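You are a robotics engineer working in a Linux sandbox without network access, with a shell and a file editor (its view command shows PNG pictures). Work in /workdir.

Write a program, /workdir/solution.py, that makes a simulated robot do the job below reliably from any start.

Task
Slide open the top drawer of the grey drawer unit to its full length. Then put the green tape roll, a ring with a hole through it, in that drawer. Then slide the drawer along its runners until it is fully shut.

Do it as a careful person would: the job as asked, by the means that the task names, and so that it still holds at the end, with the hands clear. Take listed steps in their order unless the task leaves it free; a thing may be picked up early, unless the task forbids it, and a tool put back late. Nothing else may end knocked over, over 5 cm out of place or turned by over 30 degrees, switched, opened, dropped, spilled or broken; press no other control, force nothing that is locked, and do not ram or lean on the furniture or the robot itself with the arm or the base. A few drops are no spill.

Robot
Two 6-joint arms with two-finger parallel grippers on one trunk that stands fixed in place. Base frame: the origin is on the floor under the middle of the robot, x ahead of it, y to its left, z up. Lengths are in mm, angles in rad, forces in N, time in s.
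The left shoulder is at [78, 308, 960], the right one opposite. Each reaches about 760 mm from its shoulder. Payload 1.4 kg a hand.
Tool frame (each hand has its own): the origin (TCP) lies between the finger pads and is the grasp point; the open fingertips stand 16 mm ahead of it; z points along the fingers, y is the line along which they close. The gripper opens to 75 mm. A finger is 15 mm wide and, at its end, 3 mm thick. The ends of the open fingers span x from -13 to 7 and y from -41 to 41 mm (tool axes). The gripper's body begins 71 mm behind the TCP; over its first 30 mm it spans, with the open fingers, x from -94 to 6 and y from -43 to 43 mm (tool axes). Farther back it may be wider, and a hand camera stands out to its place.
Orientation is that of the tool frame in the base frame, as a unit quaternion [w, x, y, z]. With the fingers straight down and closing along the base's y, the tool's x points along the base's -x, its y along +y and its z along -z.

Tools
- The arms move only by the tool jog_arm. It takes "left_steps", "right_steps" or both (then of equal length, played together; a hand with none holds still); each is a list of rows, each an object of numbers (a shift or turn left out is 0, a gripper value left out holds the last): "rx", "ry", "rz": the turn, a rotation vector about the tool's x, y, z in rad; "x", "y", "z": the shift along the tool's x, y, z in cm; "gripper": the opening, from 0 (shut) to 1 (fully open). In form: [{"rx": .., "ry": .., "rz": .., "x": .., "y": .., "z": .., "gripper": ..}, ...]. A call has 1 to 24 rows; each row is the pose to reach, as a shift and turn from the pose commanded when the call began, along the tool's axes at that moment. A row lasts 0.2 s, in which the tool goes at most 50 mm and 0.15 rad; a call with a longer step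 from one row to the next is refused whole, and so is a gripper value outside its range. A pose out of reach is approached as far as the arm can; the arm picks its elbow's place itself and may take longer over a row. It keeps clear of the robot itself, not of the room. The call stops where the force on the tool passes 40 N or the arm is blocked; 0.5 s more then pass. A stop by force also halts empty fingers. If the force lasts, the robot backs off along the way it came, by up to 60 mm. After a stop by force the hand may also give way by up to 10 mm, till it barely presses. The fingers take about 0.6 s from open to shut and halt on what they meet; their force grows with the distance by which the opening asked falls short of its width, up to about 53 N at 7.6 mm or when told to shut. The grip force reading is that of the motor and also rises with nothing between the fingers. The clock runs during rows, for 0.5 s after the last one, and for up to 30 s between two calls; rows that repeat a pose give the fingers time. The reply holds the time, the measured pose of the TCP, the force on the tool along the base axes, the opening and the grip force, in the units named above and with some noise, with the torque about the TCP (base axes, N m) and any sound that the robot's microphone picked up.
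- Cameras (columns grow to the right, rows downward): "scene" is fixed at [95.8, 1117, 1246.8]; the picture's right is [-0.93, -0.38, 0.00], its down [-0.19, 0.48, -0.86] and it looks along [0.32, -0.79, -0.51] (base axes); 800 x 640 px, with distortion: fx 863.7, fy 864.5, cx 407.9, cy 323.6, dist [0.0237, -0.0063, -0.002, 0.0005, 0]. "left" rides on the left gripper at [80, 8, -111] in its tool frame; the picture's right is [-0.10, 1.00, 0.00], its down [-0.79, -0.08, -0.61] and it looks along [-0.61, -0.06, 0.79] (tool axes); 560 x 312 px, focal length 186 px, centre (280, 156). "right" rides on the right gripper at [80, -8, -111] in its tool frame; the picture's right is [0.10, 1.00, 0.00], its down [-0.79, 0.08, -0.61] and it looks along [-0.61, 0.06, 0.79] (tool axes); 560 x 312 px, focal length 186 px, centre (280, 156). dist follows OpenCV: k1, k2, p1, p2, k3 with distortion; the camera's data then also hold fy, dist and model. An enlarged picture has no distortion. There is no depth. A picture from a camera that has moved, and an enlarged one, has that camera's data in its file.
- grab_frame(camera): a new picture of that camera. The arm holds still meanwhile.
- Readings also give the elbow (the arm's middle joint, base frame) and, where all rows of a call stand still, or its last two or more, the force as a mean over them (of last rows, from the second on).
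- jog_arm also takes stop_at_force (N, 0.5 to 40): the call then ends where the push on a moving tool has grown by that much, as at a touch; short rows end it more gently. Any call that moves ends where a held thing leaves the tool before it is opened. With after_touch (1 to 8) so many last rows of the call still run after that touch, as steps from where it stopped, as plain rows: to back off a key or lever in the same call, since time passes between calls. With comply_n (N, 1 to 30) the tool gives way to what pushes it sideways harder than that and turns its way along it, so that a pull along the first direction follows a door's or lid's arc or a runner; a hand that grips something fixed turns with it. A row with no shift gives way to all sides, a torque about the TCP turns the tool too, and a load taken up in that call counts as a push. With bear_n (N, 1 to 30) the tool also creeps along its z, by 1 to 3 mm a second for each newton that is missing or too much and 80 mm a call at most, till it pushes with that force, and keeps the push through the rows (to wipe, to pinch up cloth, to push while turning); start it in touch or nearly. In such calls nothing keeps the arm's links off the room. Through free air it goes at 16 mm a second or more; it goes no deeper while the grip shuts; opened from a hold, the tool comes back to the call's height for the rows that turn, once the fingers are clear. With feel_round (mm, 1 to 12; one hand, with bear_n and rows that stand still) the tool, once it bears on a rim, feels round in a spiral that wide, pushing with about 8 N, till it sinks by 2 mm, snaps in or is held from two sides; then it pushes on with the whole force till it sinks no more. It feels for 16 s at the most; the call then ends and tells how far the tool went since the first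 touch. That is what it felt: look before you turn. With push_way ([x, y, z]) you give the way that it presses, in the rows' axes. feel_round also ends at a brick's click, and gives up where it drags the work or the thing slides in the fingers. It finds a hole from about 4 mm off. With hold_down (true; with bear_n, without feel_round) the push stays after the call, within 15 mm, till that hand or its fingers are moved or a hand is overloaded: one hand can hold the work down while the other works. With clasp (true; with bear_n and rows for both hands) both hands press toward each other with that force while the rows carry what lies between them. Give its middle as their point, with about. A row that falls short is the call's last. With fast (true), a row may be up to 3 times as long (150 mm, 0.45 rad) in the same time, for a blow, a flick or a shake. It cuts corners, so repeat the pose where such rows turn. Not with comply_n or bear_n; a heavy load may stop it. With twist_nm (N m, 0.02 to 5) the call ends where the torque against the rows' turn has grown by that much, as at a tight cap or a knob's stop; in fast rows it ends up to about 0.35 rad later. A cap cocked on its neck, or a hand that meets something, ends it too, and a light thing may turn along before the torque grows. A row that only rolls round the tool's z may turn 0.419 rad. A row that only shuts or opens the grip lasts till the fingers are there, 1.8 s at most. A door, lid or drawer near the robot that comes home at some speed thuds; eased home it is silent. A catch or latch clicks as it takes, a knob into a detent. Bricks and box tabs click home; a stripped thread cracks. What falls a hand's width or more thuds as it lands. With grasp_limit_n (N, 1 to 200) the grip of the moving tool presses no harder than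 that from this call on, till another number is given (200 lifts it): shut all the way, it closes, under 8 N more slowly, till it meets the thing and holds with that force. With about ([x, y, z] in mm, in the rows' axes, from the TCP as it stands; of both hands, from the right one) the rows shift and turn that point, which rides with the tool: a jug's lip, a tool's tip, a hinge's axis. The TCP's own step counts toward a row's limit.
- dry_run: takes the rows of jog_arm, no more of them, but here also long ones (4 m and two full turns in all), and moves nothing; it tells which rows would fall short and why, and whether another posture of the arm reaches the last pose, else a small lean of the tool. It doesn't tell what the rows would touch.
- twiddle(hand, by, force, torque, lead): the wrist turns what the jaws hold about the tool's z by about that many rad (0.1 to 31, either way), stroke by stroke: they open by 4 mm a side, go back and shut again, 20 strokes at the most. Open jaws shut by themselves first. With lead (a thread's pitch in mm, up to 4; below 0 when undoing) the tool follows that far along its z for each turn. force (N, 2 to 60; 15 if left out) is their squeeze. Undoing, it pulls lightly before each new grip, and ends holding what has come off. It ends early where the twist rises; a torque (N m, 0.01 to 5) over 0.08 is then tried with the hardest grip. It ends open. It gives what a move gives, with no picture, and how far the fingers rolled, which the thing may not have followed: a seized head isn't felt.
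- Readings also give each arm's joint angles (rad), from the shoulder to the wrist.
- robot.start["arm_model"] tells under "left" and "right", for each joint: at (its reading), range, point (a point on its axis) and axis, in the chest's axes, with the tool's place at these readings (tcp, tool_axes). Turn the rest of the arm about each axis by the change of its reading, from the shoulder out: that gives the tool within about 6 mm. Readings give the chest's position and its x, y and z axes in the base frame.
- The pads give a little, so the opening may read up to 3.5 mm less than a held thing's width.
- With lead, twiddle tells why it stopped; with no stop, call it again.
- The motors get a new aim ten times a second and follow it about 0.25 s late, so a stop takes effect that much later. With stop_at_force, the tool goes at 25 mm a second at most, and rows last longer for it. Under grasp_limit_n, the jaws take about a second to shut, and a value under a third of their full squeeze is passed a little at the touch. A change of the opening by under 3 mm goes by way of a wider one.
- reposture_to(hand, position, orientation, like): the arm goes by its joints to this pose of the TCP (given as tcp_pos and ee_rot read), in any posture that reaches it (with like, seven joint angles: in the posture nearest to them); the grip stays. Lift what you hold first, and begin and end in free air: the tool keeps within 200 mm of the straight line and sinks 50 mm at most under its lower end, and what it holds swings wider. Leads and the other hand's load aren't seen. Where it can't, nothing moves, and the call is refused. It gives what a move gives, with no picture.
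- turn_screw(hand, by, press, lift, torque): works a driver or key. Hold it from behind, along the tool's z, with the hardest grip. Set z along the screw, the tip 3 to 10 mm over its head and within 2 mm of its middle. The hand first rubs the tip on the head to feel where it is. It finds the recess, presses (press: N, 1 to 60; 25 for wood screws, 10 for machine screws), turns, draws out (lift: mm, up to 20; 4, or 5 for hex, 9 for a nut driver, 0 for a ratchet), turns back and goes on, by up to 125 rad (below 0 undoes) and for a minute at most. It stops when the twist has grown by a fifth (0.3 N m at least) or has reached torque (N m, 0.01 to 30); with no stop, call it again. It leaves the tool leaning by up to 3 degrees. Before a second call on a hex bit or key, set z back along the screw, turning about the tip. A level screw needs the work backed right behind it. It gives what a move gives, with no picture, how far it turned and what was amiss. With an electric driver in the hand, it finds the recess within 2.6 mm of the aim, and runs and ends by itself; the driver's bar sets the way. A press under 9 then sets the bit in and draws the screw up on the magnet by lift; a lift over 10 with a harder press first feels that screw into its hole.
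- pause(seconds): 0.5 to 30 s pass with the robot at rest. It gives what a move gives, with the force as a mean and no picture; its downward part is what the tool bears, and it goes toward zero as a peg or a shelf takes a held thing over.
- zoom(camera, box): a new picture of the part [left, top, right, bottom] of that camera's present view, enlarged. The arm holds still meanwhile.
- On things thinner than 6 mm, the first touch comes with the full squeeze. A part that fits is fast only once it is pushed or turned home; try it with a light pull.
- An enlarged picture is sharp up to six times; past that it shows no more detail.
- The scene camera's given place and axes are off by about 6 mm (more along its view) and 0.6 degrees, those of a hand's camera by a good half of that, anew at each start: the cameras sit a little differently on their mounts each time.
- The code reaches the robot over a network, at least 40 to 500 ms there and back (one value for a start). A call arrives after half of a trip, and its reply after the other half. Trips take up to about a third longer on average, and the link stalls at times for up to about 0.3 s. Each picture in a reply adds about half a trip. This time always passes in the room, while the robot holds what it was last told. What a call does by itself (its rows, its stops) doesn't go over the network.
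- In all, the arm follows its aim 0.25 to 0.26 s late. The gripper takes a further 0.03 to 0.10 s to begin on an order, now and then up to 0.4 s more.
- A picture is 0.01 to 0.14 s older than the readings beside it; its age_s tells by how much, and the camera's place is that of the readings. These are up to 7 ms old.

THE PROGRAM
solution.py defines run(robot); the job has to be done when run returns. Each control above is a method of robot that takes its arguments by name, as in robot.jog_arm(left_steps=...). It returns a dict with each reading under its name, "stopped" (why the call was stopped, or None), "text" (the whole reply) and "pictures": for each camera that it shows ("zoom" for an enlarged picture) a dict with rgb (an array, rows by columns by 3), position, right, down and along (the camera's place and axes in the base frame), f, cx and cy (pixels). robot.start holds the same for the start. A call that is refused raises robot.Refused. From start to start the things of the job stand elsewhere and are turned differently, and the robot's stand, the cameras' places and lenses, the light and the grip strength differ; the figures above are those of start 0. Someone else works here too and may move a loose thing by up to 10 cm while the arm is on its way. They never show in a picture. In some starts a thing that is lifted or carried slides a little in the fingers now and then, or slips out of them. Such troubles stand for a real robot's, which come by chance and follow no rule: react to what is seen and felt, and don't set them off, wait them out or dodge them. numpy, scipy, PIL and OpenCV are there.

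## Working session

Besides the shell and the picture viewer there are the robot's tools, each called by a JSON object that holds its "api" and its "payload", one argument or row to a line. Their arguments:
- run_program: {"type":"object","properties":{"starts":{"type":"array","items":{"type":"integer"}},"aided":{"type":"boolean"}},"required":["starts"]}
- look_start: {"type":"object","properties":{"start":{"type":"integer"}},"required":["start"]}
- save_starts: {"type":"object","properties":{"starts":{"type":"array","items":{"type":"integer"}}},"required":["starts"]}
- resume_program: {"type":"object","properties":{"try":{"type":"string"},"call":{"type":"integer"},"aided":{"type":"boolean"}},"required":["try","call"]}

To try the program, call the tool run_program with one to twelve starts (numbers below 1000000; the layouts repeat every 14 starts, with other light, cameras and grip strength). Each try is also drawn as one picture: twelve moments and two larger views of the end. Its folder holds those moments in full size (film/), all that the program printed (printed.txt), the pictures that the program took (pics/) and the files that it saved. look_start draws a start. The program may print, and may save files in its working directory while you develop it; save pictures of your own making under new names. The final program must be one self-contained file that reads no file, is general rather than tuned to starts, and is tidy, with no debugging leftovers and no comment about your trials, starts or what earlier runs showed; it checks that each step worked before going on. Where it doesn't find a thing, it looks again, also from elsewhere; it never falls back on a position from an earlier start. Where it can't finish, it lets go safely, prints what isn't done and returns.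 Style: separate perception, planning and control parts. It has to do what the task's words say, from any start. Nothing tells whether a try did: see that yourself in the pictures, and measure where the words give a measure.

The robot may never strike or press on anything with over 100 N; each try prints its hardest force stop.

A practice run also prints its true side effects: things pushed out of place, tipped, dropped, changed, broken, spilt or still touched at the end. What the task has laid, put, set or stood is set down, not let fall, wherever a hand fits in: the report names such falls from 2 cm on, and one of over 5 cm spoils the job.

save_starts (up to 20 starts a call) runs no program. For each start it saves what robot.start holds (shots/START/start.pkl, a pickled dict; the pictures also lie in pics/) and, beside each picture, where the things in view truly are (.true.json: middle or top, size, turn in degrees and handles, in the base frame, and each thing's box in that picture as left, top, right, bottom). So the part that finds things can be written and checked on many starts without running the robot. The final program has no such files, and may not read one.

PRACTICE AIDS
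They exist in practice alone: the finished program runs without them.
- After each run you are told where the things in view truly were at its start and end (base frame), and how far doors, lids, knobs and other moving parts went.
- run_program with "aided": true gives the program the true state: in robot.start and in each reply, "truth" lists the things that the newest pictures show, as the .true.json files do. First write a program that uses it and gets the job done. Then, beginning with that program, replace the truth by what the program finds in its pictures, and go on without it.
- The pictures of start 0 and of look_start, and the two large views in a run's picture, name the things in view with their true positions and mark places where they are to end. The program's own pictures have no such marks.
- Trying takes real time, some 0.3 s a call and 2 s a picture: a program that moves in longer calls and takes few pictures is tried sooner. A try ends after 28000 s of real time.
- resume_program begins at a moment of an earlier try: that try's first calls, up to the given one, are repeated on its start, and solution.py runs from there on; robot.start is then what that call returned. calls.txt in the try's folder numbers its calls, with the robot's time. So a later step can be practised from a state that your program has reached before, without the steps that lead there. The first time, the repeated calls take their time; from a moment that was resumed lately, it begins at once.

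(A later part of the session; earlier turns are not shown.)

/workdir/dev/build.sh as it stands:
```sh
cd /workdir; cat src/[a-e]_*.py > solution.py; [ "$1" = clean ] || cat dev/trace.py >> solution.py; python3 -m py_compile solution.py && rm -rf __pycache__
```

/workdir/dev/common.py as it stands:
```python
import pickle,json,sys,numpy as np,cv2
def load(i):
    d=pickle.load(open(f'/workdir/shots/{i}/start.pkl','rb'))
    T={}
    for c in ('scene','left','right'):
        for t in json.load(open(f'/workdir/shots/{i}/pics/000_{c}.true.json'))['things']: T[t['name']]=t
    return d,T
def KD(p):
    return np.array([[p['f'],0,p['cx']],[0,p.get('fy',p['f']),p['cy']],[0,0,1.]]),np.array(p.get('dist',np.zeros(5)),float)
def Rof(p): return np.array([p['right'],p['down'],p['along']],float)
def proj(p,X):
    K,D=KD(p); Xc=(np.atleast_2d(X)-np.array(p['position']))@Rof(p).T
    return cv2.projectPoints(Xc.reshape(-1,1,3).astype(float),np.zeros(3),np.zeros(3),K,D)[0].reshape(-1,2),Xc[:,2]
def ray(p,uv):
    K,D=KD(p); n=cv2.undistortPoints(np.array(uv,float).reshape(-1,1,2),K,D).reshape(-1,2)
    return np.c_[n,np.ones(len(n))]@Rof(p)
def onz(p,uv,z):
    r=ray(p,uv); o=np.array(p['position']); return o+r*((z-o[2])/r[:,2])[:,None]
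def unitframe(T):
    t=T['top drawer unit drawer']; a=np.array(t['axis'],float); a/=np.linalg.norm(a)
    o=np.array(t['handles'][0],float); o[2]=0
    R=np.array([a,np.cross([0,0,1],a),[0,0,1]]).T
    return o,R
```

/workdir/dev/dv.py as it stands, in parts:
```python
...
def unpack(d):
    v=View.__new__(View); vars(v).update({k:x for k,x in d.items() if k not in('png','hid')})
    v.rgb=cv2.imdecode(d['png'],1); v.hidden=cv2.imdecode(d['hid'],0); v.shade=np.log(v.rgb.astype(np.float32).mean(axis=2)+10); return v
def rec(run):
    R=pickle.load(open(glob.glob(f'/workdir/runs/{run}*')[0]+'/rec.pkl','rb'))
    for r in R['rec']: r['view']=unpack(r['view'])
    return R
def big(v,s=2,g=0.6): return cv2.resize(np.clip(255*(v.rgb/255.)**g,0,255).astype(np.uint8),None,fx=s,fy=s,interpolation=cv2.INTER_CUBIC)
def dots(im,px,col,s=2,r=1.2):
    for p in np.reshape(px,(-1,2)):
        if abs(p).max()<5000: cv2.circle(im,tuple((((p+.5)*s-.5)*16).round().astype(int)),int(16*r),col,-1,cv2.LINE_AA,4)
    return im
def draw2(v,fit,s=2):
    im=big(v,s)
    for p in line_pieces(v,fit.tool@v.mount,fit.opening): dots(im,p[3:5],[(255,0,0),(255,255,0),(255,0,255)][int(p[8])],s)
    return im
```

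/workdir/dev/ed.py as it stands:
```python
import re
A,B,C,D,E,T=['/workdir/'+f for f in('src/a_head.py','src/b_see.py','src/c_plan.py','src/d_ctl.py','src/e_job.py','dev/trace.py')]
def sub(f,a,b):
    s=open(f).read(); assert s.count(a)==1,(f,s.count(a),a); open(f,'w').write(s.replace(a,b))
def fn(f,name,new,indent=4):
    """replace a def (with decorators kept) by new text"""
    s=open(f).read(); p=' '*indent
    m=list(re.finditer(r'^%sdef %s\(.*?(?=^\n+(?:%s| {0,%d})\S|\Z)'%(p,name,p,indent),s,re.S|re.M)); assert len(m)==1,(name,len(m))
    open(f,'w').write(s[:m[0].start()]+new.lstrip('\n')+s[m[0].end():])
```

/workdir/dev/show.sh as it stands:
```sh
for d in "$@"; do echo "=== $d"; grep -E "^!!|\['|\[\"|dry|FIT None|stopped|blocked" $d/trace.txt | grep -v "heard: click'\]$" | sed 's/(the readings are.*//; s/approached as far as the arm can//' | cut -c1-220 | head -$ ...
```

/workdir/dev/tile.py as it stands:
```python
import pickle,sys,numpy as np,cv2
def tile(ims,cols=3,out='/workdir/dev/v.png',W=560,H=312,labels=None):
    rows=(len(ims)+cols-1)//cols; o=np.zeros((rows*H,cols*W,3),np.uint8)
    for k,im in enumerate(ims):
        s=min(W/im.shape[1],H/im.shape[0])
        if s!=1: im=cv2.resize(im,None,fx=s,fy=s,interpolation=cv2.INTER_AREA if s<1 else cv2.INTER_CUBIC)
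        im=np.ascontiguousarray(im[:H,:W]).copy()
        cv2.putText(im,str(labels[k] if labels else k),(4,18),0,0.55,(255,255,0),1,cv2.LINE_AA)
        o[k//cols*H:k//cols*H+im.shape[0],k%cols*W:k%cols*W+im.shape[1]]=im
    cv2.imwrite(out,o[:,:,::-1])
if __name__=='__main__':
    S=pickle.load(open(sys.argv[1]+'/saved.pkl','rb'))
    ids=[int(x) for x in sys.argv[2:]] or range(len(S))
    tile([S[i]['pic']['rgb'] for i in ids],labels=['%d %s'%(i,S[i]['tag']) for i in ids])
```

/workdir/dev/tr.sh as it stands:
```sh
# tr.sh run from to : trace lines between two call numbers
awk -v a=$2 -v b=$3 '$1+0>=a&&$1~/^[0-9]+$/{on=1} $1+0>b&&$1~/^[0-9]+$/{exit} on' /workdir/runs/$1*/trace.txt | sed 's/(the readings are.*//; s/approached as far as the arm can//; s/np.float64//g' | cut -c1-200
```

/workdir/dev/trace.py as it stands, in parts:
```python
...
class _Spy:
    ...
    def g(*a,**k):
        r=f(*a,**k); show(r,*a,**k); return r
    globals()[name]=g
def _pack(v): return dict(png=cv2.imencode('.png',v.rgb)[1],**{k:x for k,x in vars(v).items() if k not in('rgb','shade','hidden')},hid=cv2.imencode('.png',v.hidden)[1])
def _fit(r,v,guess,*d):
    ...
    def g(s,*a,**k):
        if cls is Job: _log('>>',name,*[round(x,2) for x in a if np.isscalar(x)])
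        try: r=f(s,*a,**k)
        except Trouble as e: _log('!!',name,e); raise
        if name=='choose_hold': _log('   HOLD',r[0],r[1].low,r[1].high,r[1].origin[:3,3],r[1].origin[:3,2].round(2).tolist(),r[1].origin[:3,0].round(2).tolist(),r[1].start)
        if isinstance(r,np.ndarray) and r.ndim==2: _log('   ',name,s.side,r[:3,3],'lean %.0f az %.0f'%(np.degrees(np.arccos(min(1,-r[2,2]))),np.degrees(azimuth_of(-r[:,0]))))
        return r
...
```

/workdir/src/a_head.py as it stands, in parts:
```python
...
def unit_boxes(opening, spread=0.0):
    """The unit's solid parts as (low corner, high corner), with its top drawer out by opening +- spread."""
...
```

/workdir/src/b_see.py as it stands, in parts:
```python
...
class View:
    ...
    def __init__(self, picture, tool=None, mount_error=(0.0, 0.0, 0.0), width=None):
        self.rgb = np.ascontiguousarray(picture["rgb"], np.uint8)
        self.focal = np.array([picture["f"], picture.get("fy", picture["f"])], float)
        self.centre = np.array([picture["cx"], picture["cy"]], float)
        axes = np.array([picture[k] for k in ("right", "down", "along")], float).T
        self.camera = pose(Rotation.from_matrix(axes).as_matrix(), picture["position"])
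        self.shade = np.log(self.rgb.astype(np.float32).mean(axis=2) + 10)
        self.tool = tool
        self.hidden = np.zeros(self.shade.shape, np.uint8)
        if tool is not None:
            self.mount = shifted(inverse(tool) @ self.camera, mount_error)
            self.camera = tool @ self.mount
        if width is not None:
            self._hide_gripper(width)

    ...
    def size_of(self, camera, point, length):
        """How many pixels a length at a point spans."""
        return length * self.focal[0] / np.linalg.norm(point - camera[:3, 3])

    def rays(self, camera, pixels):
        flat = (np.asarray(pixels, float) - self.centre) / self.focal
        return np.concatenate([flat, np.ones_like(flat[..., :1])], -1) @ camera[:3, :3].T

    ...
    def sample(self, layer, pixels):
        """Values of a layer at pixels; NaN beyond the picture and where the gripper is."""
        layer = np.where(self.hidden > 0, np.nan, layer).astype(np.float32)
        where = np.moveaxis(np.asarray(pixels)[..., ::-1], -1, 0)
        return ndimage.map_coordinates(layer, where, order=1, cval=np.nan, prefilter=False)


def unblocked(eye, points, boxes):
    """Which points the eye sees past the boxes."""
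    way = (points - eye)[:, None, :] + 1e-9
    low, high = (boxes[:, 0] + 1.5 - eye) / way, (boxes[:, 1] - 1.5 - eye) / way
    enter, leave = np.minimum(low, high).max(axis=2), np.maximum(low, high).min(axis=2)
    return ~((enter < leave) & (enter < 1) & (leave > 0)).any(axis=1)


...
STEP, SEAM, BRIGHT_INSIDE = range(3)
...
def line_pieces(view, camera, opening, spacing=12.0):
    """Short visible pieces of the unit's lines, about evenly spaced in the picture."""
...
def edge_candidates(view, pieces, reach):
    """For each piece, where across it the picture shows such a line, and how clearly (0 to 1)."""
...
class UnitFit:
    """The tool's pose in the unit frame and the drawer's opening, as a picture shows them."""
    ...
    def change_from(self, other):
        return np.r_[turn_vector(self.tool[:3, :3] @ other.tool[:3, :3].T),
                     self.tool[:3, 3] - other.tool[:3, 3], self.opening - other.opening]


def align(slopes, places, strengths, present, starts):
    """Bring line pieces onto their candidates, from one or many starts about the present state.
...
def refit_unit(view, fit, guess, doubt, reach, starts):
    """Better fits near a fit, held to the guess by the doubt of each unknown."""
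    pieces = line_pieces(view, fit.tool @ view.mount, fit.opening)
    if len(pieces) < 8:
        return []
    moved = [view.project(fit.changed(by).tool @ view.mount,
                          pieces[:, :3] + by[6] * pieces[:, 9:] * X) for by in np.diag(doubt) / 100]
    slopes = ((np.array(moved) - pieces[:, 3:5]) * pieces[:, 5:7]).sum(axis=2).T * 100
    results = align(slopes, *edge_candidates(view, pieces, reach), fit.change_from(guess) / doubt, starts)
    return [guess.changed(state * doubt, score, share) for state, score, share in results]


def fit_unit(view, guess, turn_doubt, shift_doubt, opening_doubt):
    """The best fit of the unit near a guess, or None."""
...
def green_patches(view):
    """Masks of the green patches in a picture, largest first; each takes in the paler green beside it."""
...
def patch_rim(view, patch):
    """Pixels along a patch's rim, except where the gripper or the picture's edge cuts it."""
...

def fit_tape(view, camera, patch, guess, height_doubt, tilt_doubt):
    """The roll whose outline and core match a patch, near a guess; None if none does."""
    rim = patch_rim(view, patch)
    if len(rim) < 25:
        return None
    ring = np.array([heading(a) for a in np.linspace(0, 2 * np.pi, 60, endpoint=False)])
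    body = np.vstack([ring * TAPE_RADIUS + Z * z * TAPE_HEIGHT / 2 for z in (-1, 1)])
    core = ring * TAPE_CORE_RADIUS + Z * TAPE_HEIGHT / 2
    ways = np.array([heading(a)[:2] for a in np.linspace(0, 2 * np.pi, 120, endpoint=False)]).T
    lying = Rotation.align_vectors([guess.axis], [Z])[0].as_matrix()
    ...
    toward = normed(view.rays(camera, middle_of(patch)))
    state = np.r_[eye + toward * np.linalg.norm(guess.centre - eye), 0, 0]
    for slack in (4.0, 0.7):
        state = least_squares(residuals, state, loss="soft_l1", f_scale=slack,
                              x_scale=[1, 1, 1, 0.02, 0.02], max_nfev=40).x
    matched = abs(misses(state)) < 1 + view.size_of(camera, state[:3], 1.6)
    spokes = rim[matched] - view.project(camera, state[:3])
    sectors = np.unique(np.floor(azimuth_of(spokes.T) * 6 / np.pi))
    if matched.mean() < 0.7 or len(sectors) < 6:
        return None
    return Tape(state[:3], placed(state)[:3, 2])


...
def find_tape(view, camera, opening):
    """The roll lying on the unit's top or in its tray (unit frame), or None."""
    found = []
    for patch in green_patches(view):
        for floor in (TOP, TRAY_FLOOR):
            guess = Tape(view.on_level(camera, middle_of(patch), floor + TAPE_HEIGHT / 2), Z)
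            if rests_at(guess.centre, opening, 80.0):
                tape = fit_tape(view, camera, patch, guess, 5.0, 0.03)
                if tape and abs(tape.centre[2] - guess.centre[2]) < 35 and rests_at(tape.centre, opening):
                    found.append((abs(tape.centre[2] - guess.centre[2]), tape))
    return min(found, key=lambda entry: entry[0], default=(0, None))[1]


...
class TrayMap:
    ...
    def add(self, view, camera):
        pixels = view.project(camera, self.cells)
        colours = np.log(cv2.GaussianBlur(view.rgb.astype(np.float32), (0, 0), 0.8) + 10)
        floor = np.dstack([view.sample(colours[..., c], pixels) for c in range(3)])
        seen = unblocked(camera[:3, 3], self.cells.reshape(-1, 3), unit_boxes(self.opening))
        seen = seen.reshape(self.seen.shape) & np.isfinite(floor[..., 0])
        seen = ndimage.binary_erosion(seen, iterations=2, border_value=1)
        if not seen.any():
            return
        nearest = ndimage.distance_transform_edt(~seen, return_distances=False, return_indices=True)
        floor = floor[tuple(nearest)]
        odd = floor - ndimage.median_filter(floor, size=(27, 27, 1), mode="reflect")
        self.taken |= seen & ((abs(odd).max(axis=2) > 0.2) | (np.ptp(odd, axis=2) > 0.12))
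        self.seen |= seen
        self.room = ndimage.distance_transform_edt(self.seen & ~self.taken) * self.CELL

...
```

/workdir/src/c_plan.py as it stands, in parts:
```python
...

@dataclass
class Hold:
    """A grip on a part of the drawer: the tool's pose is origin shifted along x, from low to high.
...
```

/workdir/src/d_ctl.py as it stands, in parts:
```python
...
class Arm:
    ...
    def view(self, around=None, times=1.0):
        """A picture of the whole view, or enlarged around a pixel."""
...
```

```bash
cd /workdir && sh dev/show.sh runs/016_* | cut -c1-420; grep -E "TAPE|HELD|>> (pick|drag|lay|lower|locate)|!!|grasp|hook|set_down" runs/016_start18/trace.txt | sed 's/np.float64//g' | cut -c1-200
```

```text
=== runs/016_start16
6:104/0.74(+0) 9:108/0.70(+0) 22:82/0.69(-2) 26:84/0.73(-5) 41:74/0.75(-1) 56:132/0.69(+3) 59:151/0.80(+6) 66:32/0.88(-6) 82:31/0.84(-6) 97:75/0.69(-6) 106:75/0.68(-6) 118:84/0.70(-10) 121:73/0.71(-6) 132:74/0.65(+1) 135:96/0.72(+2) 149:90/0.63(+2) 
=== runs/016_start17
95 t155 l 2 [81.4 161.9 528.8] lag [-28.8 7.7 2.9] [1. -3.5 -0.5] F [2 1 0] w 12.1 ['left hand out of reach, : row 2 (row 2: the arm is stretched; short by 6.0 mm and 0.0 rad)']
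6:101/0.71(+0) 9:104/0.66(+0) 20:82/0.74(-4) 24:80/0.76(-2) 40:86/0.78(-0) 58:140/0.77(+4) 61:165/0.84(+7) 66:58/0.75(+2) 81:69/0.76(+3) 89:114/0.80(+3) 103:78/0.70(+8) 107:86/0.75(+8) 120:98/0.67(+2) 
=== runs/016_start18
!! pick the roll is not where it was seen
!! pick the roll is not where it was seen
120 t171 l 5 [352.3 170.5 541.7] lag [-6.7 -1. -15.4] [-1.2 -0.7 0.2] F [0 -1 3] w 52.0 ['left hand out of reach, : row 5 (row 5: the arm is stretched; short by 8.0 mm and 0.0 rad)']
121 t171 l 1 [350.6 167.7 537.4] lag [-6.1 4.6 -10.1] [-1. -0.7 0.2] F [1 -1 4] w 52.0 ['left hand out of reach, : row 1 (row 1: the arm is stretched; short by 4.0 mm and 0.0 rad)']
123 t177 l 18 [200.7 162. 526.1] lag [-29.6 9.2 5.3] [-1. -2.7 -0.6] F [6 -2 1] w 12.1 ['left hand out of reach, : row 18 (row 18: the arm is stretched; short by 6.0 mm and 0.0 rad)']
6:102/0.70(+0) 9:93/0.63(+0) 23:82/0.77(-8) 27:80/0.65(-9) 42:70/0.69(-9) 58:138/0.71(+5) 62:161/0.78(+7) 67:44/0.65(+0) 76:20/0.59(+0) 88:30/0.72(+0) 105:51/0.56(+0) 114:117/0.79(+1) 131:77/0.70(+1) 135:69/0.67(+2) 146:69/0.60(+2) 149:91/0.69(+2) 164:91/0.60(+2) 
=== runs/016_start23
108 t202 r 4 [76.9 172.7 541.4] lag [-25.2 -0.6 -7.6] [-0.4 -4.7 0.1] F [9 0 7] w 11.9 ['right hand out of reach, : row 4 (row 4: the arm is stretched; short by 5.0 mm and 0.0 rad)']
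6:94/0.75(+0) 10:108/0.76(+0) 21:82/0.71(-4) 24:74/0.63(-5) 34:80/0.78(+1) 53:156/0.81(+2) 57:166/0.84(+5) 63:51/0.77(+0) 77:88/0.74(+0) 92:74/0.73(+0) 101:109/0.77(+1) 114:82/0.79(-7) 117:104/0.80(-7) 129:134/0.80(+2) 132:102/0.72(-0) 136:135/0.82(+1) 151:128/0.77(+0) 
>> locate_tape
63 TAPE (([-178.2, -127.2, 633.7]), [-0.08, -0.12, 0.99]) true (([-241.8, -140. , 609. ]), 0) (([244. , -60.1, 500. ]), 0)
>> pick
 grasp left [-177.6 -125.8 620. ] lean 0 az -113
68 TAPE None true (([-241.8, -140. , 609. ]), 0)
!! pick the roll is not where it was seen
>> locate_tape
72 TAPE (([-238.3, -106.1, 607.5]), [0.08, 0.06, 0.99]) true (([-241.8, -140. , 609. ]), 0)
>> pick
 grasp left [-234.2 -107.8 621.4] lean 20 az 157
77 TAPE (([-237.6, -105.3, 601.5]), [0.04, -0.05, 1.0]) true (([-241.8, -140. , 609. ]), 0)
81 TAPE None true (([-159.8, -159.8, 609. ]), 0)
!! pick the roll is not where it was seen
>> locate_tape
84 TAPE (([-153.4, -128.2, 607. ]), [-0.04, 0.0, 1.0]) true (([-159.8, -159.8, 609. ]), 0)
>> pick
 grasp left [-151.9 -128.4 620. ] lean 0 az 171
89 TAPE (([-154.6, -127.9, 608.6]), [0.1, -0.03, 0.99]) true (([-159.8, -159.8, 609. ]), 0)
93 TAPE (([-156.5, -128.8, 607.4]), [0.08, -0.02, 1.0]) true (([-159.8, -159.8, 609. ]), 0)
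99 TAPE (([-158.1, -130.8, 607.1]), [0.06, -0.01, 1.0]) true (([-159.8, -159.8, 609. ]), 0)
102 HELD (([-2.9, 0.1, 7.2]), [0.04, 0.02, -1.0]) guess [-3.3 0. 7.9] [0.06, 0.0, -1.0]
>> lay_in_drawer
 set_down left [85.9 -96.4 508.2] lean 0 az 171
104 HELD (([-5.4, -1.4, 9.7]), [0.1, 0.05, -0.99]) guess [-2.9 0.1 7.2] [0.04, 0.02, -1.0]
>> lower_onto 490.0
>> locate_tape
110 TAPE (([81.6, -91.7, 485.8]), [0.26, -0.04, 0.96]) true (([79.9, -120.9, 500. ]), 0)
```

View /workdir/runs/016_start18/film.png

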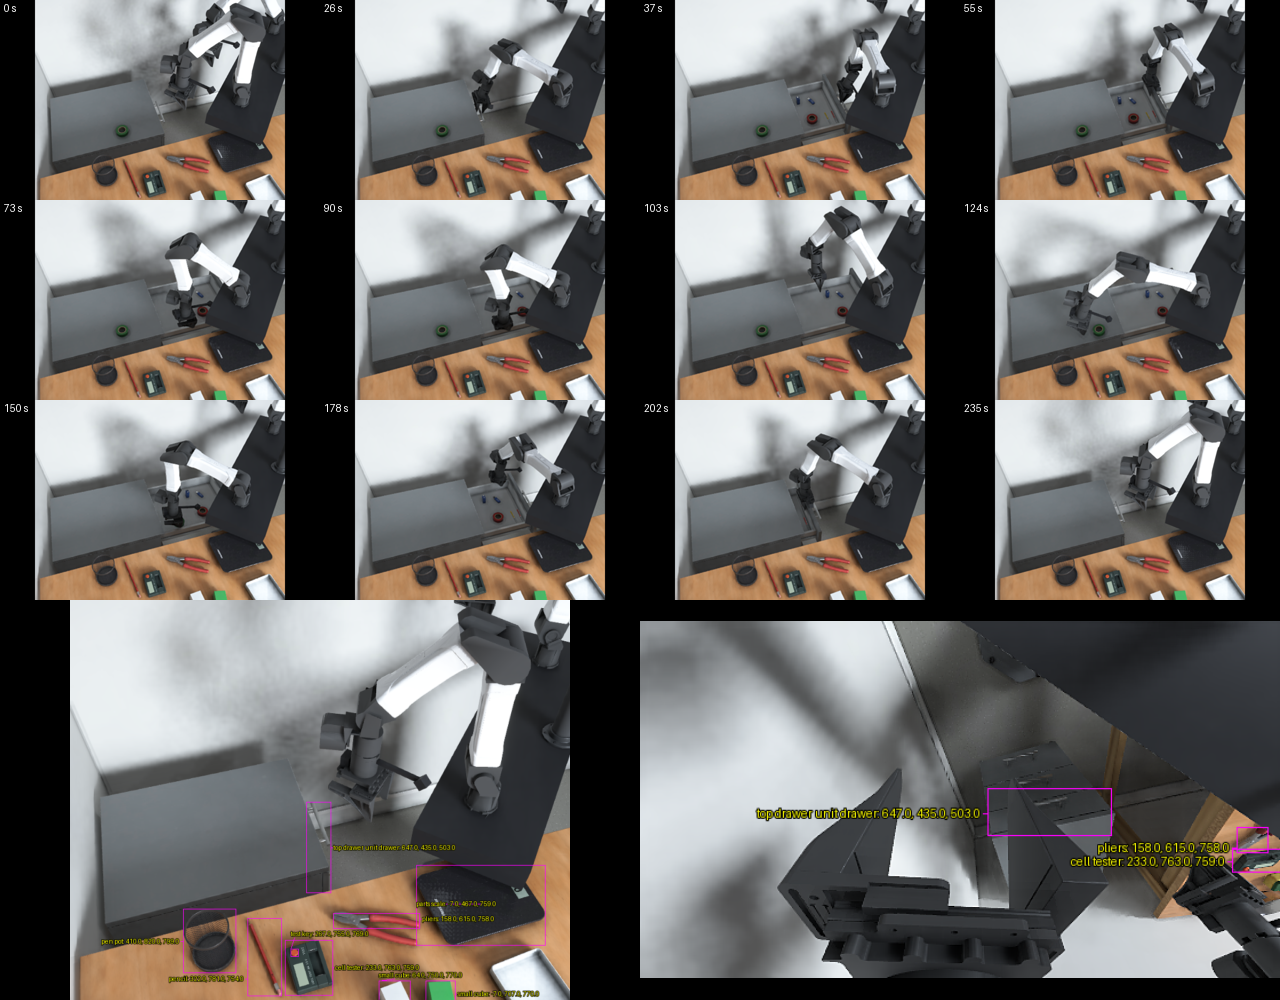

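```bash
cd /workdir && grep FIT runs/016_start18/trace.txt | sed -n 6,12p; cd dev; cat > t6.py <<'EOF'
from dv import *
R=rec('016_start18'); ims=[]
for r in R['rec']:
    if r['kind']=='unit' and r['n'] in (67,76,88,105):
        print(r['n'],r['doubt'])
        ims.append(draw2(r['view'],UnitFit(**r['fit'])))
    if r['kind']=='tape' and r['n'] in (63,110):
        v=r['view']; im=big(v)
        for p in green_patches(v)[:3]: dots(im,patch_rim(v,p),(255,0,0),2,1.0)
        ims.append(im)
tile(ims,2,W=840,H=468)
EOF
python3 t6.py
```

```text
58 FIT score 138 share 0.71 open 459.9 true 455.0 chg [2.1 -2.7 -0.2] [4.2 6. -0.8 6.6] yaw -134.7 mount [2.7 2.7 -2.4]
62 FIT score 161 share 0.78 open 461.9 true 455.0 chg [-0.5 0.4 -0.2] [-1.1 -1.4 1.8 1.9] yaw -134.7 mount [2.7 2.7 -2.4]
67 FIT score 44 share 0.65 open 455.0 true 455.0 chg [-2.4 0.6 0.9] [0.9 19.2 -3.2 0. ] yaw -134.7 mount [2.8 2.5 -2.6]
76 FIT score 20 share 0.59 open 455.0 true 455.0 chg [-0.8 1. 0.3] [-5.3 11.2 -10.1 0. ] yaw -133.5 mount [2.9 2.5 -3. ]
88 FIT score 30 share 0.72 open 455.0 true 455.0 chg [-1. 0.7 -0.3] [0.5 11.8 -17. 0. ] yaw -133.5 mount [2.9 2.5 -3. ]
105 FIT score 51 share 0.56 open 455.0 true 455.0 chg [2. 0.9 -0.4] [-2.5 7.3 -9.9 0. ] yaw -133.5 mount [2.9 2.5 -3. ]
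114 FIT score 117 share 0.79 open 455.9 true 455.0 chg [1.4 -1.9 -0.5] [2.1 -17.3 16.6 0.9] yaw -133.4 mount [2.9 2.5 -3. ]
67 (0.04, 12.0, 2.0)
76 (np.float64(0.02984712158191476), np.float64(8.751078906212722), 2.0)
88 (np.float64(0.02769876465085789), np.float64(8.063604688274525), 2.0)
105 (np.float64(0.03900667212667791), np.float64(11.68213508053693), 2.0)
```

View /workdir/dev/v.png

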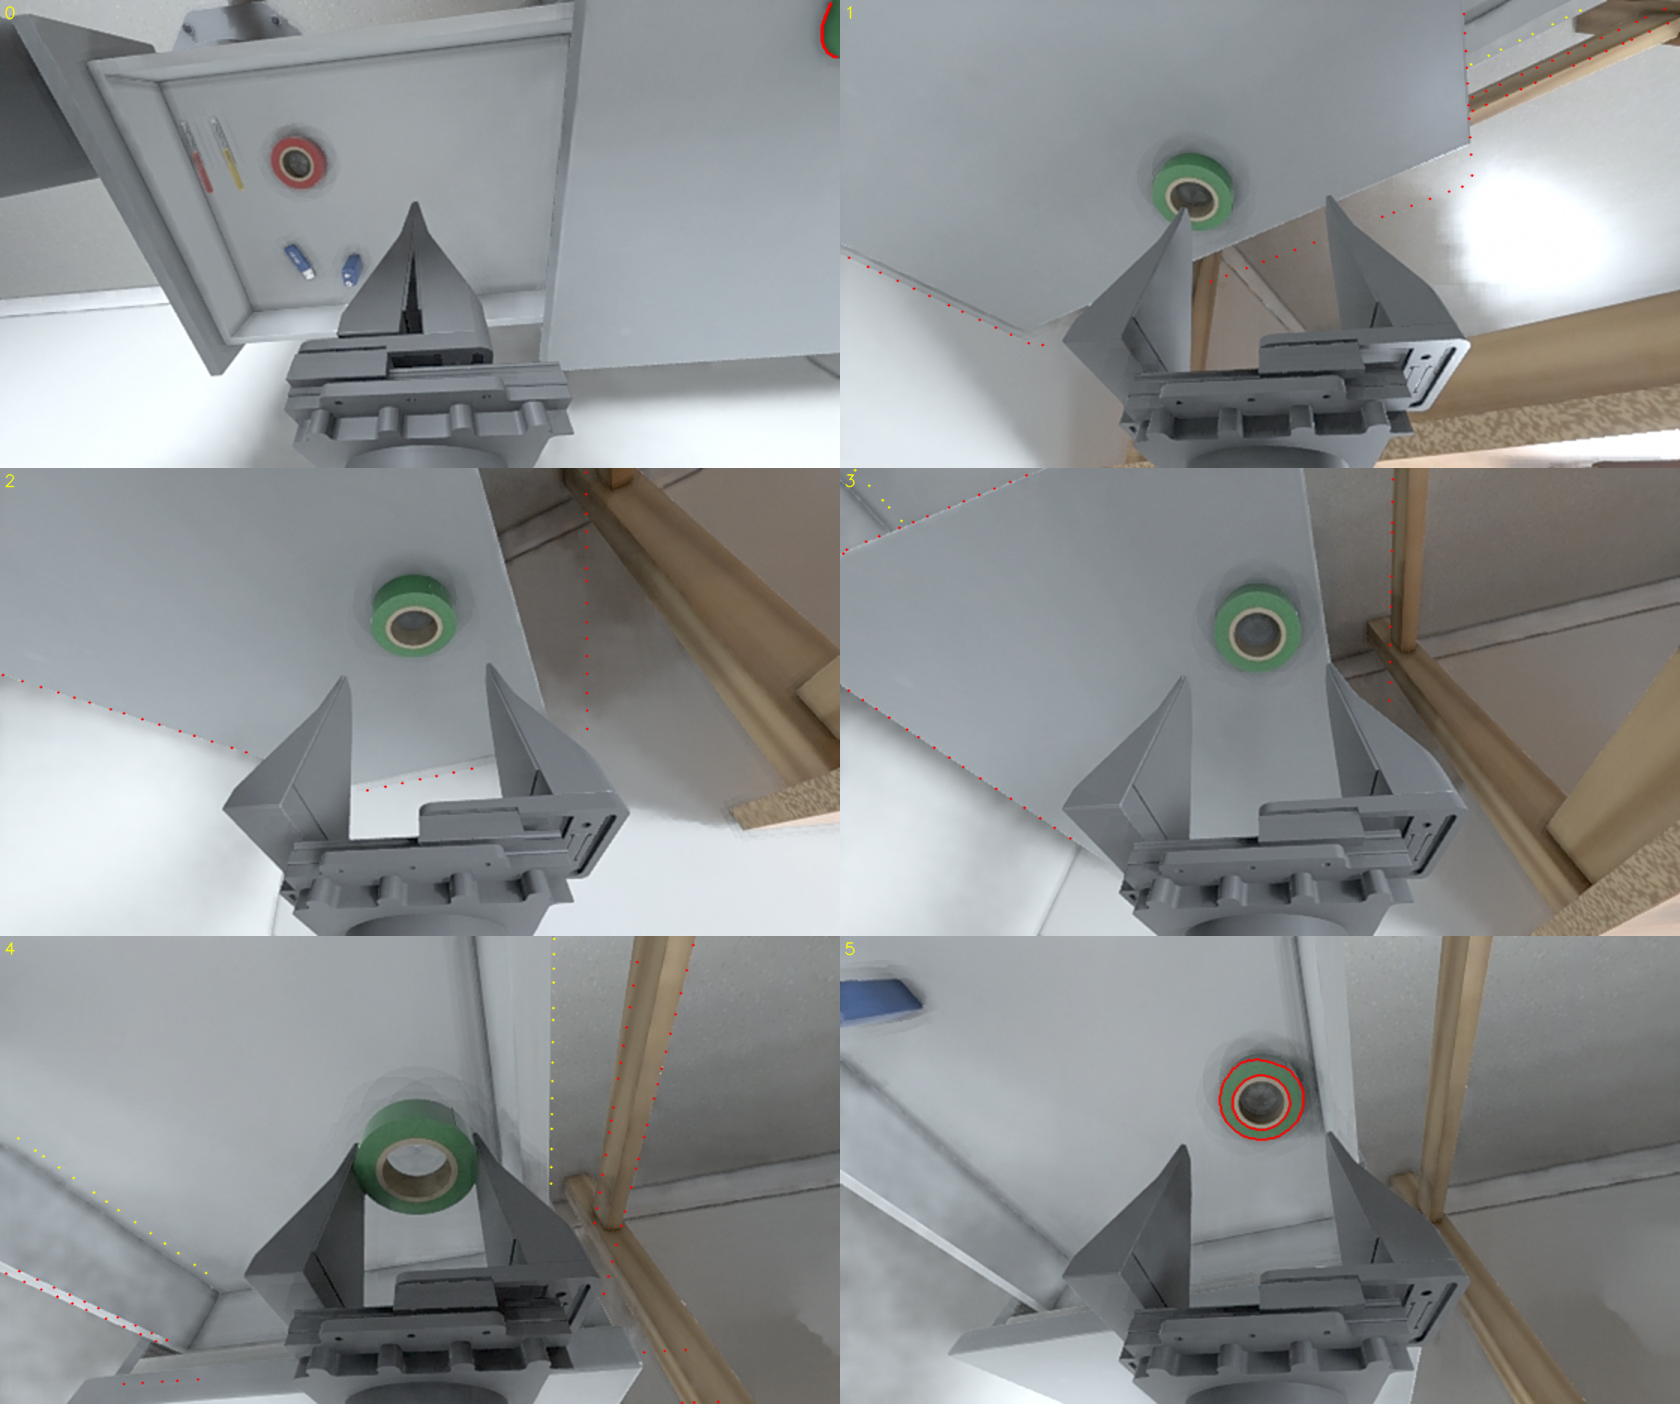

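```bash
cd /workdir/dev; cat > t6.py <<'EOF'
from dv import *
ims=[]
for run,ns in (('016_start18',(9,27,67,105)),('016_start16',(9,66,97,132)),('016_start23',(10,63,92,117)),('015_start13',(9,53,45,27))):
  R=rec(run)
  for r in R['rec']:
    if r['kind']=='unit' and r['n'] in ns:
        v=r['view']; c=np.log(cv2.GaussianBlur(v.rgb.astype(np.float32),(0,0),1.0)+10)
        w=c[...,0]-c[...,2]; w-=np.median(w[v.hidden>0])
        im=np.repeat(big(v,1).mean(2,keepdims=True),3,2).astype(np.uint8)
        for th,col in ((0.08,(0,0,255)),(0.16,(0,255,0)),(0.25,(255,255,0)),(0.4,(255,0,0))):
            im[w>th]=(0.5*big(v,1).mean(2,keepdims=True)+0.5*np.array(col)).astype(np.uint8)[w>th]
        ims.append(im)
tile(ims,4,W=448,H=250)
EOF
python3 t6.py
```

```text
(no output)
```

View /workdir/dev/v.png

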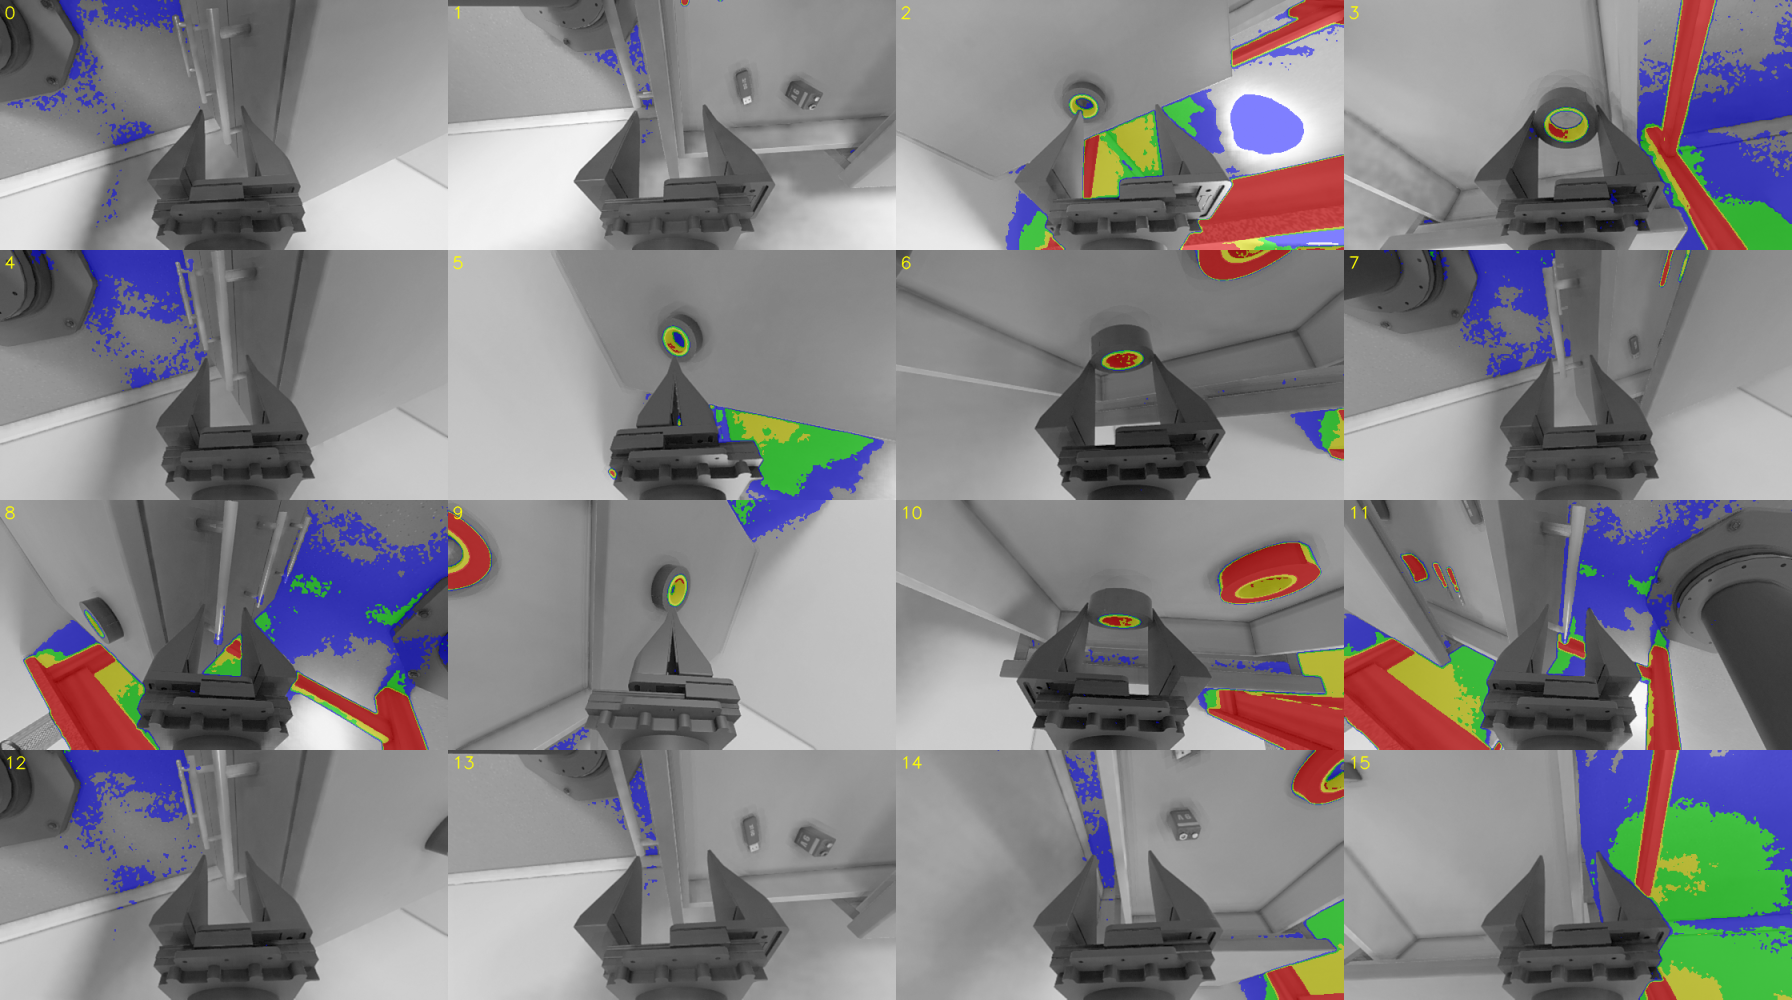

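```bash
cd /workdir/dev && python3 - <<'EOF'
from ed import *
sub(B,'''        self.shade = np.log(self.rgb.astype(np.float32).mean(axis=2) + 10)
''','''        self.shade = np.log(self.rgb.astype(np.float32).mean(axis=2) + 10)
        self.colours = np.log(cv2.GaussianBlur(self.rgb.astype(np.float32), (0, 0), 0.8) + 10)
''')
sub(B,'''        colours = np.log(cv2.GaussianBlur(view.rgb.astype(np.float32), (0, 0), 0.8) + 10)
        floor = np.dstack([view.sample(colours[..., c], pixels) for c in range(3)])
''','''        floor = np.dstack([view.sample(view.colours[..., c], pixels) for c in range(3)])
''')
sub(B,'''@dataclass
class UnitFit:''','''def greyness(view, camera, opening, pieces, places):
    """For each candidate, whether the picture is as grey as the gripper where the unit would be (0 to 1)."""
    warmth = view.colours[..., 0] - view.colours[..., 2]
    warmth = warmth - np.median(warmth[view.hidden > 0])
    eye, middles, normals, result = camera[:3, 3], pieces[:, 3:5], pieces[:, 5:7], np.ones_like(places)
    for sign in (-1, 1):
        beside = middles + sign * normals * view.size_of(camera, pieces[:, :3], 4.0)[:, None]
        on_unit = ~unblocked(eye, eye + 2000 * view.rays(camera, beside), unit_boxes(opening))
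        seen = view.sample(warmth, middles[:, None] + (places[..., None] + 2.5 * sign) * normals[:, None])
        result[on_unit] *= np.clip((0.22 - np.nan_to_num(seen[on_unit])) / 0.14, 0, 1)
    return np.where(pieces[:, 8:9] == BRIGHT_INSIDE, 1.0, result)


@dataclass
class UnitFit:''')
sub(B,'''        return length * self.focal[0] / np.linalg.norm(point - camera[:3, 3])''','''        return length * self.focal[0] / np.linalg.norm(point - camera[:3, 3], axis=-1)''')
sub(B,'''    pieces = line_pieces(view, fit.tool @ view.mount, fit.opening)
''','''    camera = fit.tool @ view.mount
    pieces = line_pieces(view, camera, fit.opening)
''')
sub(B,'''    results = align(slopes, *edge_candidates(view, pieces, reach), fit.change_from(guess) / doubt, starts)
''','''    places, strengths = edge_candidates(view, pieces, reach)
    strengths *= greyness(view, camera, fit.opening, pieces, places)
    results = align(slopes, places, strengths, fit.change_from(guess) / doubt, starts)
''')
sub('/workdir/dev/dv.py',"+10); return v","+10); v.colours=np.log(cv2.GaussianBlur(v.rgb.astype(np.float32),(0,0),0.8)+10); return v")
sub(T,"('rgb','shade','hidden')","('rgb','shade','hidden','colours')")
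EOF
nproc; cat > t8.py <<'EOF'
import os; os.environ['OMP_NUM_THREADS']='1'; os.environ['OPENBLAS_NUM_THREADS']='1'
from dv import *
from multiprocessing import Pool
def one(run):
    R=rec(os.path.basename(run)); out=[]
    for r in R['rec']:
        if r['kind']=='unit' and r['fit']:
            o=UnitFit(**r['fit']); f=fit_unit(r['view'],UnitFit(**r['guess']),*r['doubt']); c=f.change_from(o); g=f.change_from(UnitFit(**r['guess']))
            out.append((run[14:],r['n'],o.score,o.share,f.score,f.share,np.degrees(np.linalg.norm(c[:3])),np.linalg.norm(c[3:6]),np.degrees(g[:3]),g[3:],vars(f),r['doubt'],f.opening-r['now']))
    return out
if __name__=='__main__':
    runs=[r for r in sorted(glob.glob('/workdir/runs/'+sys.argv[1]+'_*')) if os.path.exists(r+'/rec.pkl')]
    with Pool(os.cpu_count()) as p: A=sum(p.map(one,runs),[])
    pickle.dump(A,open('t8.pkl','wb')); print(len(A),'mean score',np.mean([a[2] for a in A]),np.mean([a[4] for a in A]))
    for a in A:
        if a[6]>1 or a[7]>4: print(a[0],a[1],'old %.0f/%.2f new %.0f/%.2f diff %.1fdeg %.1fmm'%a[2:8],'chg',a[8],a[9])
EOF
time python3 t8.py '01[3-6]'
```

```text
2
221 mean score 91.46551800165082 91.1123798555057
013_start7 108 old 74/0.74 new 71/0.72 diff 0.6deg 10.4mm chg [0.3 0.8 0.7] [-1.1  0.8 -1.2  0. ]
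016_start16 132 old 74/0.65 new 73/0.60 diff 0.9deg 8.6mm chg [ 0.5 -1.1  0.9] [-0.3  1.2  2.2  5.9]
016_start17 6 old 101/0.71 new 101/0.70 diff 1.4deg 18.7mm chg [4.  1.2 2. ] [ 3.7 -7.7  0.8  0. ]
016_start18 67 old 44/0.65 new 42/0.77 diff 1.2deg 29.3mm chg [-3.3  0.   0.3] [-4.9 -8.2  5.3  0. ]
016_start18 76 old 20/0.59 new 21/0.79 diff 0.3deg 46.3mm chg [-0.6  0.8  0.3] [ -3.  -32.1   6.2   0. ]
016_start18 88 old 30/0.72 new 28/0.84 diff 0.6deg 47.2mm chg [-0.5  0.3 -0.4] [ -4.1 -30.8   2.8   0. ]
016_start18 105 old 51/0.56 new 50/0.65 diff 1.6deg 31.4mm chg [ 0.6  0.1 -0.3] [ -8.9 -20.8   2.7   0. ]
016_start23 34 old 80/0.78 new 80/0.80 diff 0.6deg 5.1mm chg [-0.  -0.6 -0.2] [ 3.9 -3.6  8.9  0. ]
real	1m35.278s
user	2m32.106s
sys	0m15.461s
```

```bash
cd /workdir/dev; cat > t6.py <<'EOF'
from dv import *
A=pickle.load(open('t8.pkl','rb')); ims=[]
for run,n in (('016_start17',6),('016_start16',132),('013_start7',108)):
    r=[r for r in rec(run)['rec'] if r['kind']=='unit' and r['n']==n][0]
    a=[a for a in A if a[0]==run and a[1]==n][0]
    print(run,n,r['doubt'],UnitFit(**a[10]).change_from(UnitFit(**r['fit']))[3:])
    ims+=[draw2(r['view'],UnitFit(**r['fit'])),draw2(r['view'],UnitFit(**a[10]))]
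tile(ims,2,W=840,H=468)
EOF
python3 t6.py; grep FIT ../runs/016_start17/trace.txt | head -2
```

```text
016_start17 6 (0.06, 22.0, 0.1) [  1.1 -18.6   1.3   0. ]
016_start16 132 (np.float64(0.023644611682004824), np.float64(6.766275738241543), 10.0) [-7.6  2.2 -3.4 -5.2]
013_start7 108 (np.float64(0.02561418228665209), np.float64(7.396538331728669), 2.0) [-9.4 -4.1  1.6  0. ]
6 FIT score 101 share 0.71 open 0.0 true 0.0 chg [2.9 1.1 2.8] [2.6 10.9 -0.6 0. ] yaw -135.0 mount [-0.1 0.4 0.2]
9 FIT score 104 share 0.66 open 0.0 true 0.0 chg [0. 0.4 -0.7] [1.5 -2.6 2.4 -0. ] yaw -134.2 mount [-0.1 0.4 0.2]
```

View /workdir/dev/v.png

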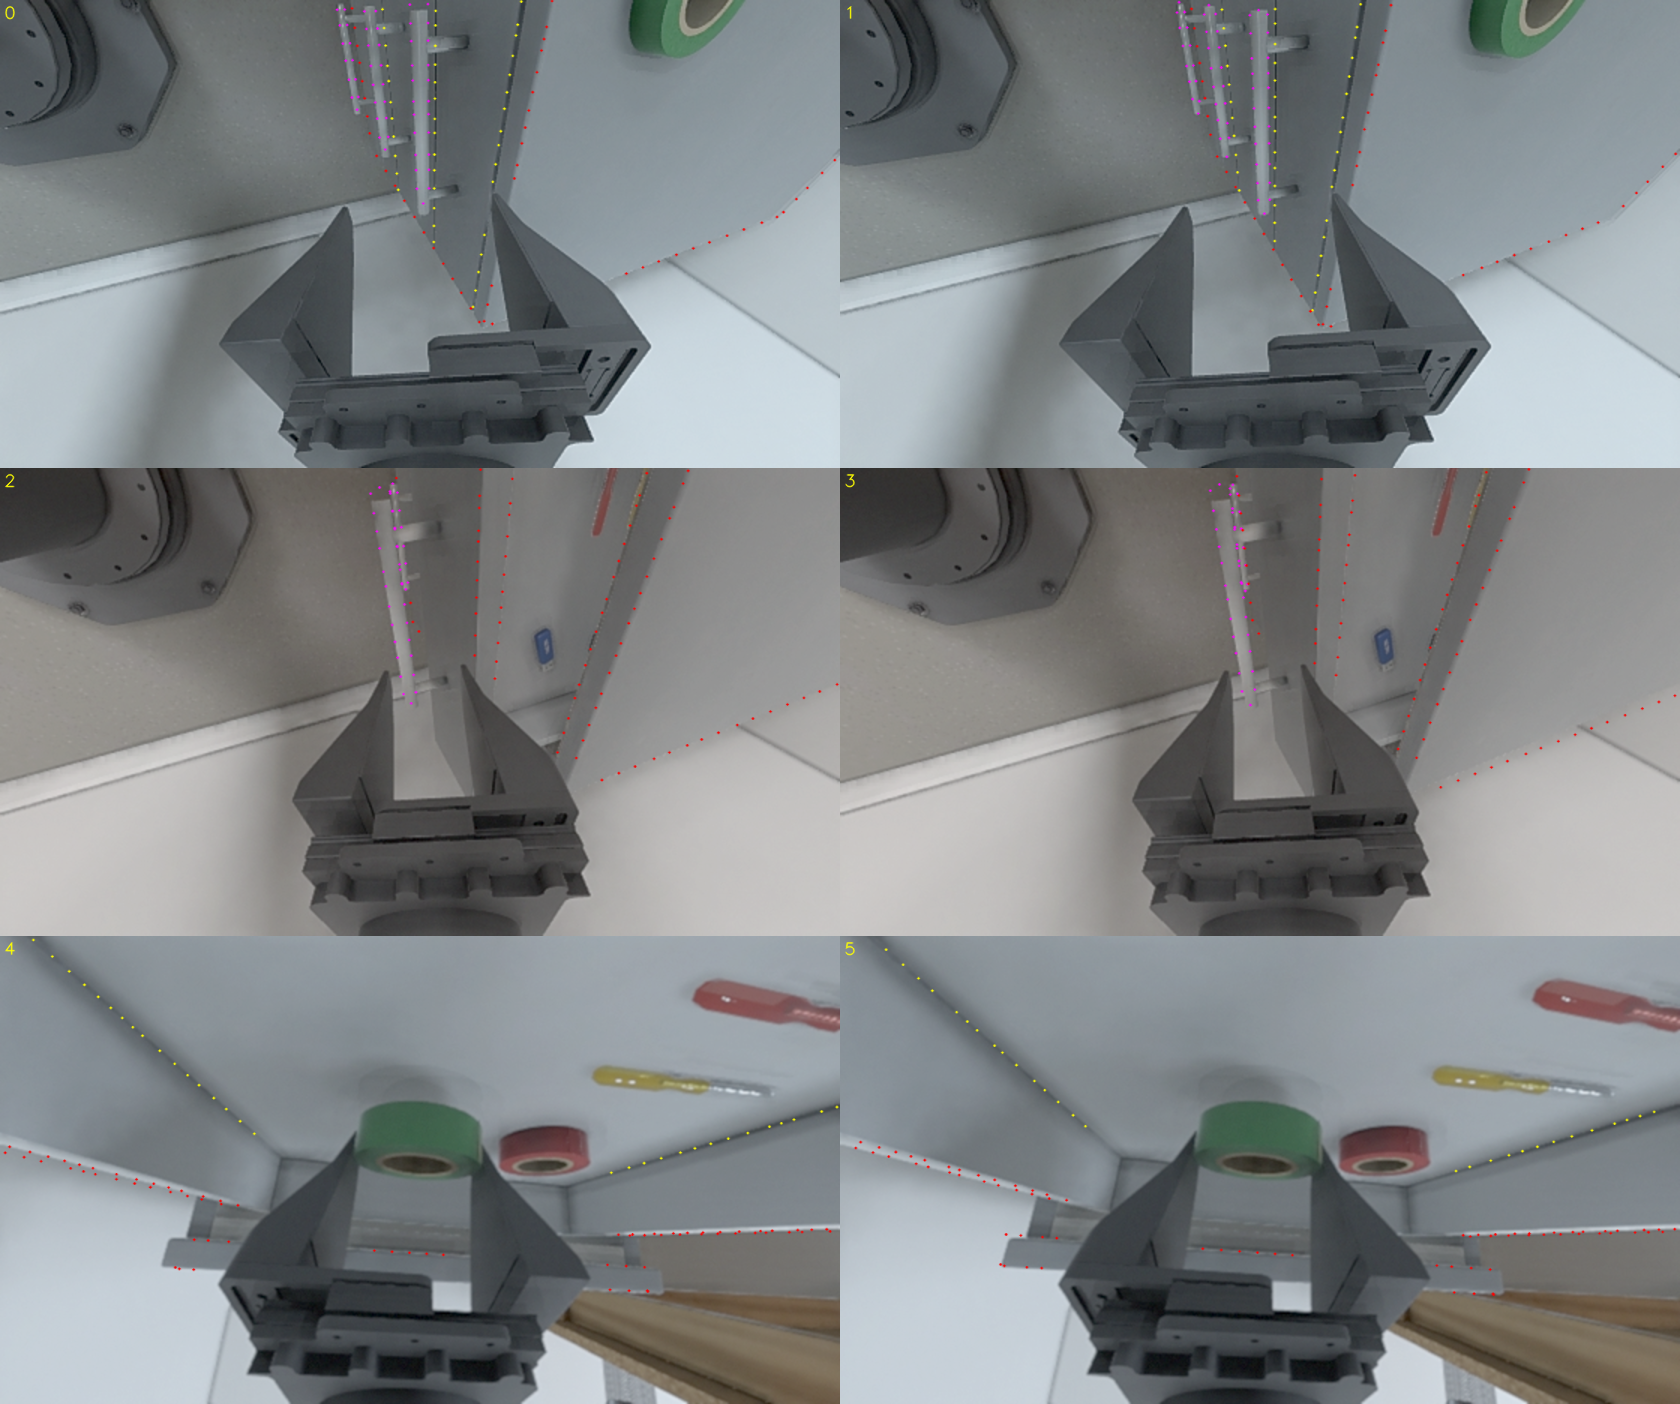

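```bash
cd /workdir/dev && python3 - <<'EOF'
from ed import *
sub(B,'''def fit_tape(view, camera, patch, guess, height_doubt, tilt_doubt):
    """The roll whose outline and core match a patch, near a guess; None if none does."""''','''def fit_tape(view, camera, patch, guess, height_doubt, tilt_doubt, in_sight=0.5):
    """The roll near a guess whose outline and core match a patch, with a share of them in sight; or None."""''')
sub(B,'len(sectors) < 6:','len(sectors) < 12 * in_sight:')
sub(B,'fit_tape(view, camera, patch, guess, 5.0, 0.03)','fit_tape(view, camera, patch, guess, 5.0, 0.03, 0.75)')
EOF
cat > t7.py <<'EOF'
from dv import *
import glob,os
for run in sorted(glob.glob('/workdir/runs/01[3-6]_*')):
    if not os.path.exists(run+'/rec.pkl'): continue
    R=rec(os.path.basename(run)); out=[]
    for r in R['rec']:
        if r['kind']=='tape' and (r['view'].focal[0]<300 or r['view'].tool is None):
            t=find_tape(r['view'],r['cam'],*r['args'])
            if (t is None)!=(r['fit'] is None): out.append('%d:%s'%(r['n'],'lost' if t is None else 'new'))
            elif t: out.append('%d:%.0f'%(r['n'],np.linalg.norm(t.centre-r['fit']['centre'])))
    print(run[-11:],*out)
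EOF
python3 t7.py; cd ..; sh dev/build.sh
```

```text
/013_start0 55:3 64:0 87:1
013_start11 59:1 84:4
013_start12 57:1 76:0 106:2
/013_start2 69:4 80:1 96:1 118:2
/013_start6 45:1 76:3
/013_start7 74:1 91:1 113:4
/014_start2 80:1 98:0 115:1 139:2
/014_start7 67:0 82:1 106:8
/015_start1 78:0 101:0
015_start10 67:0 91:0
015_start13 78:0 101:0
/015_start4 68:0 95:0
/015_start5 61:0 88:0
/015_start8 63:0 93:0
016_start16 61:0 78:0 102:0
016_start17 62:0 86:0
016_start18 63:lost 72:0 84:lost 110:0
016_start23 58:0 74:0 98:0
```

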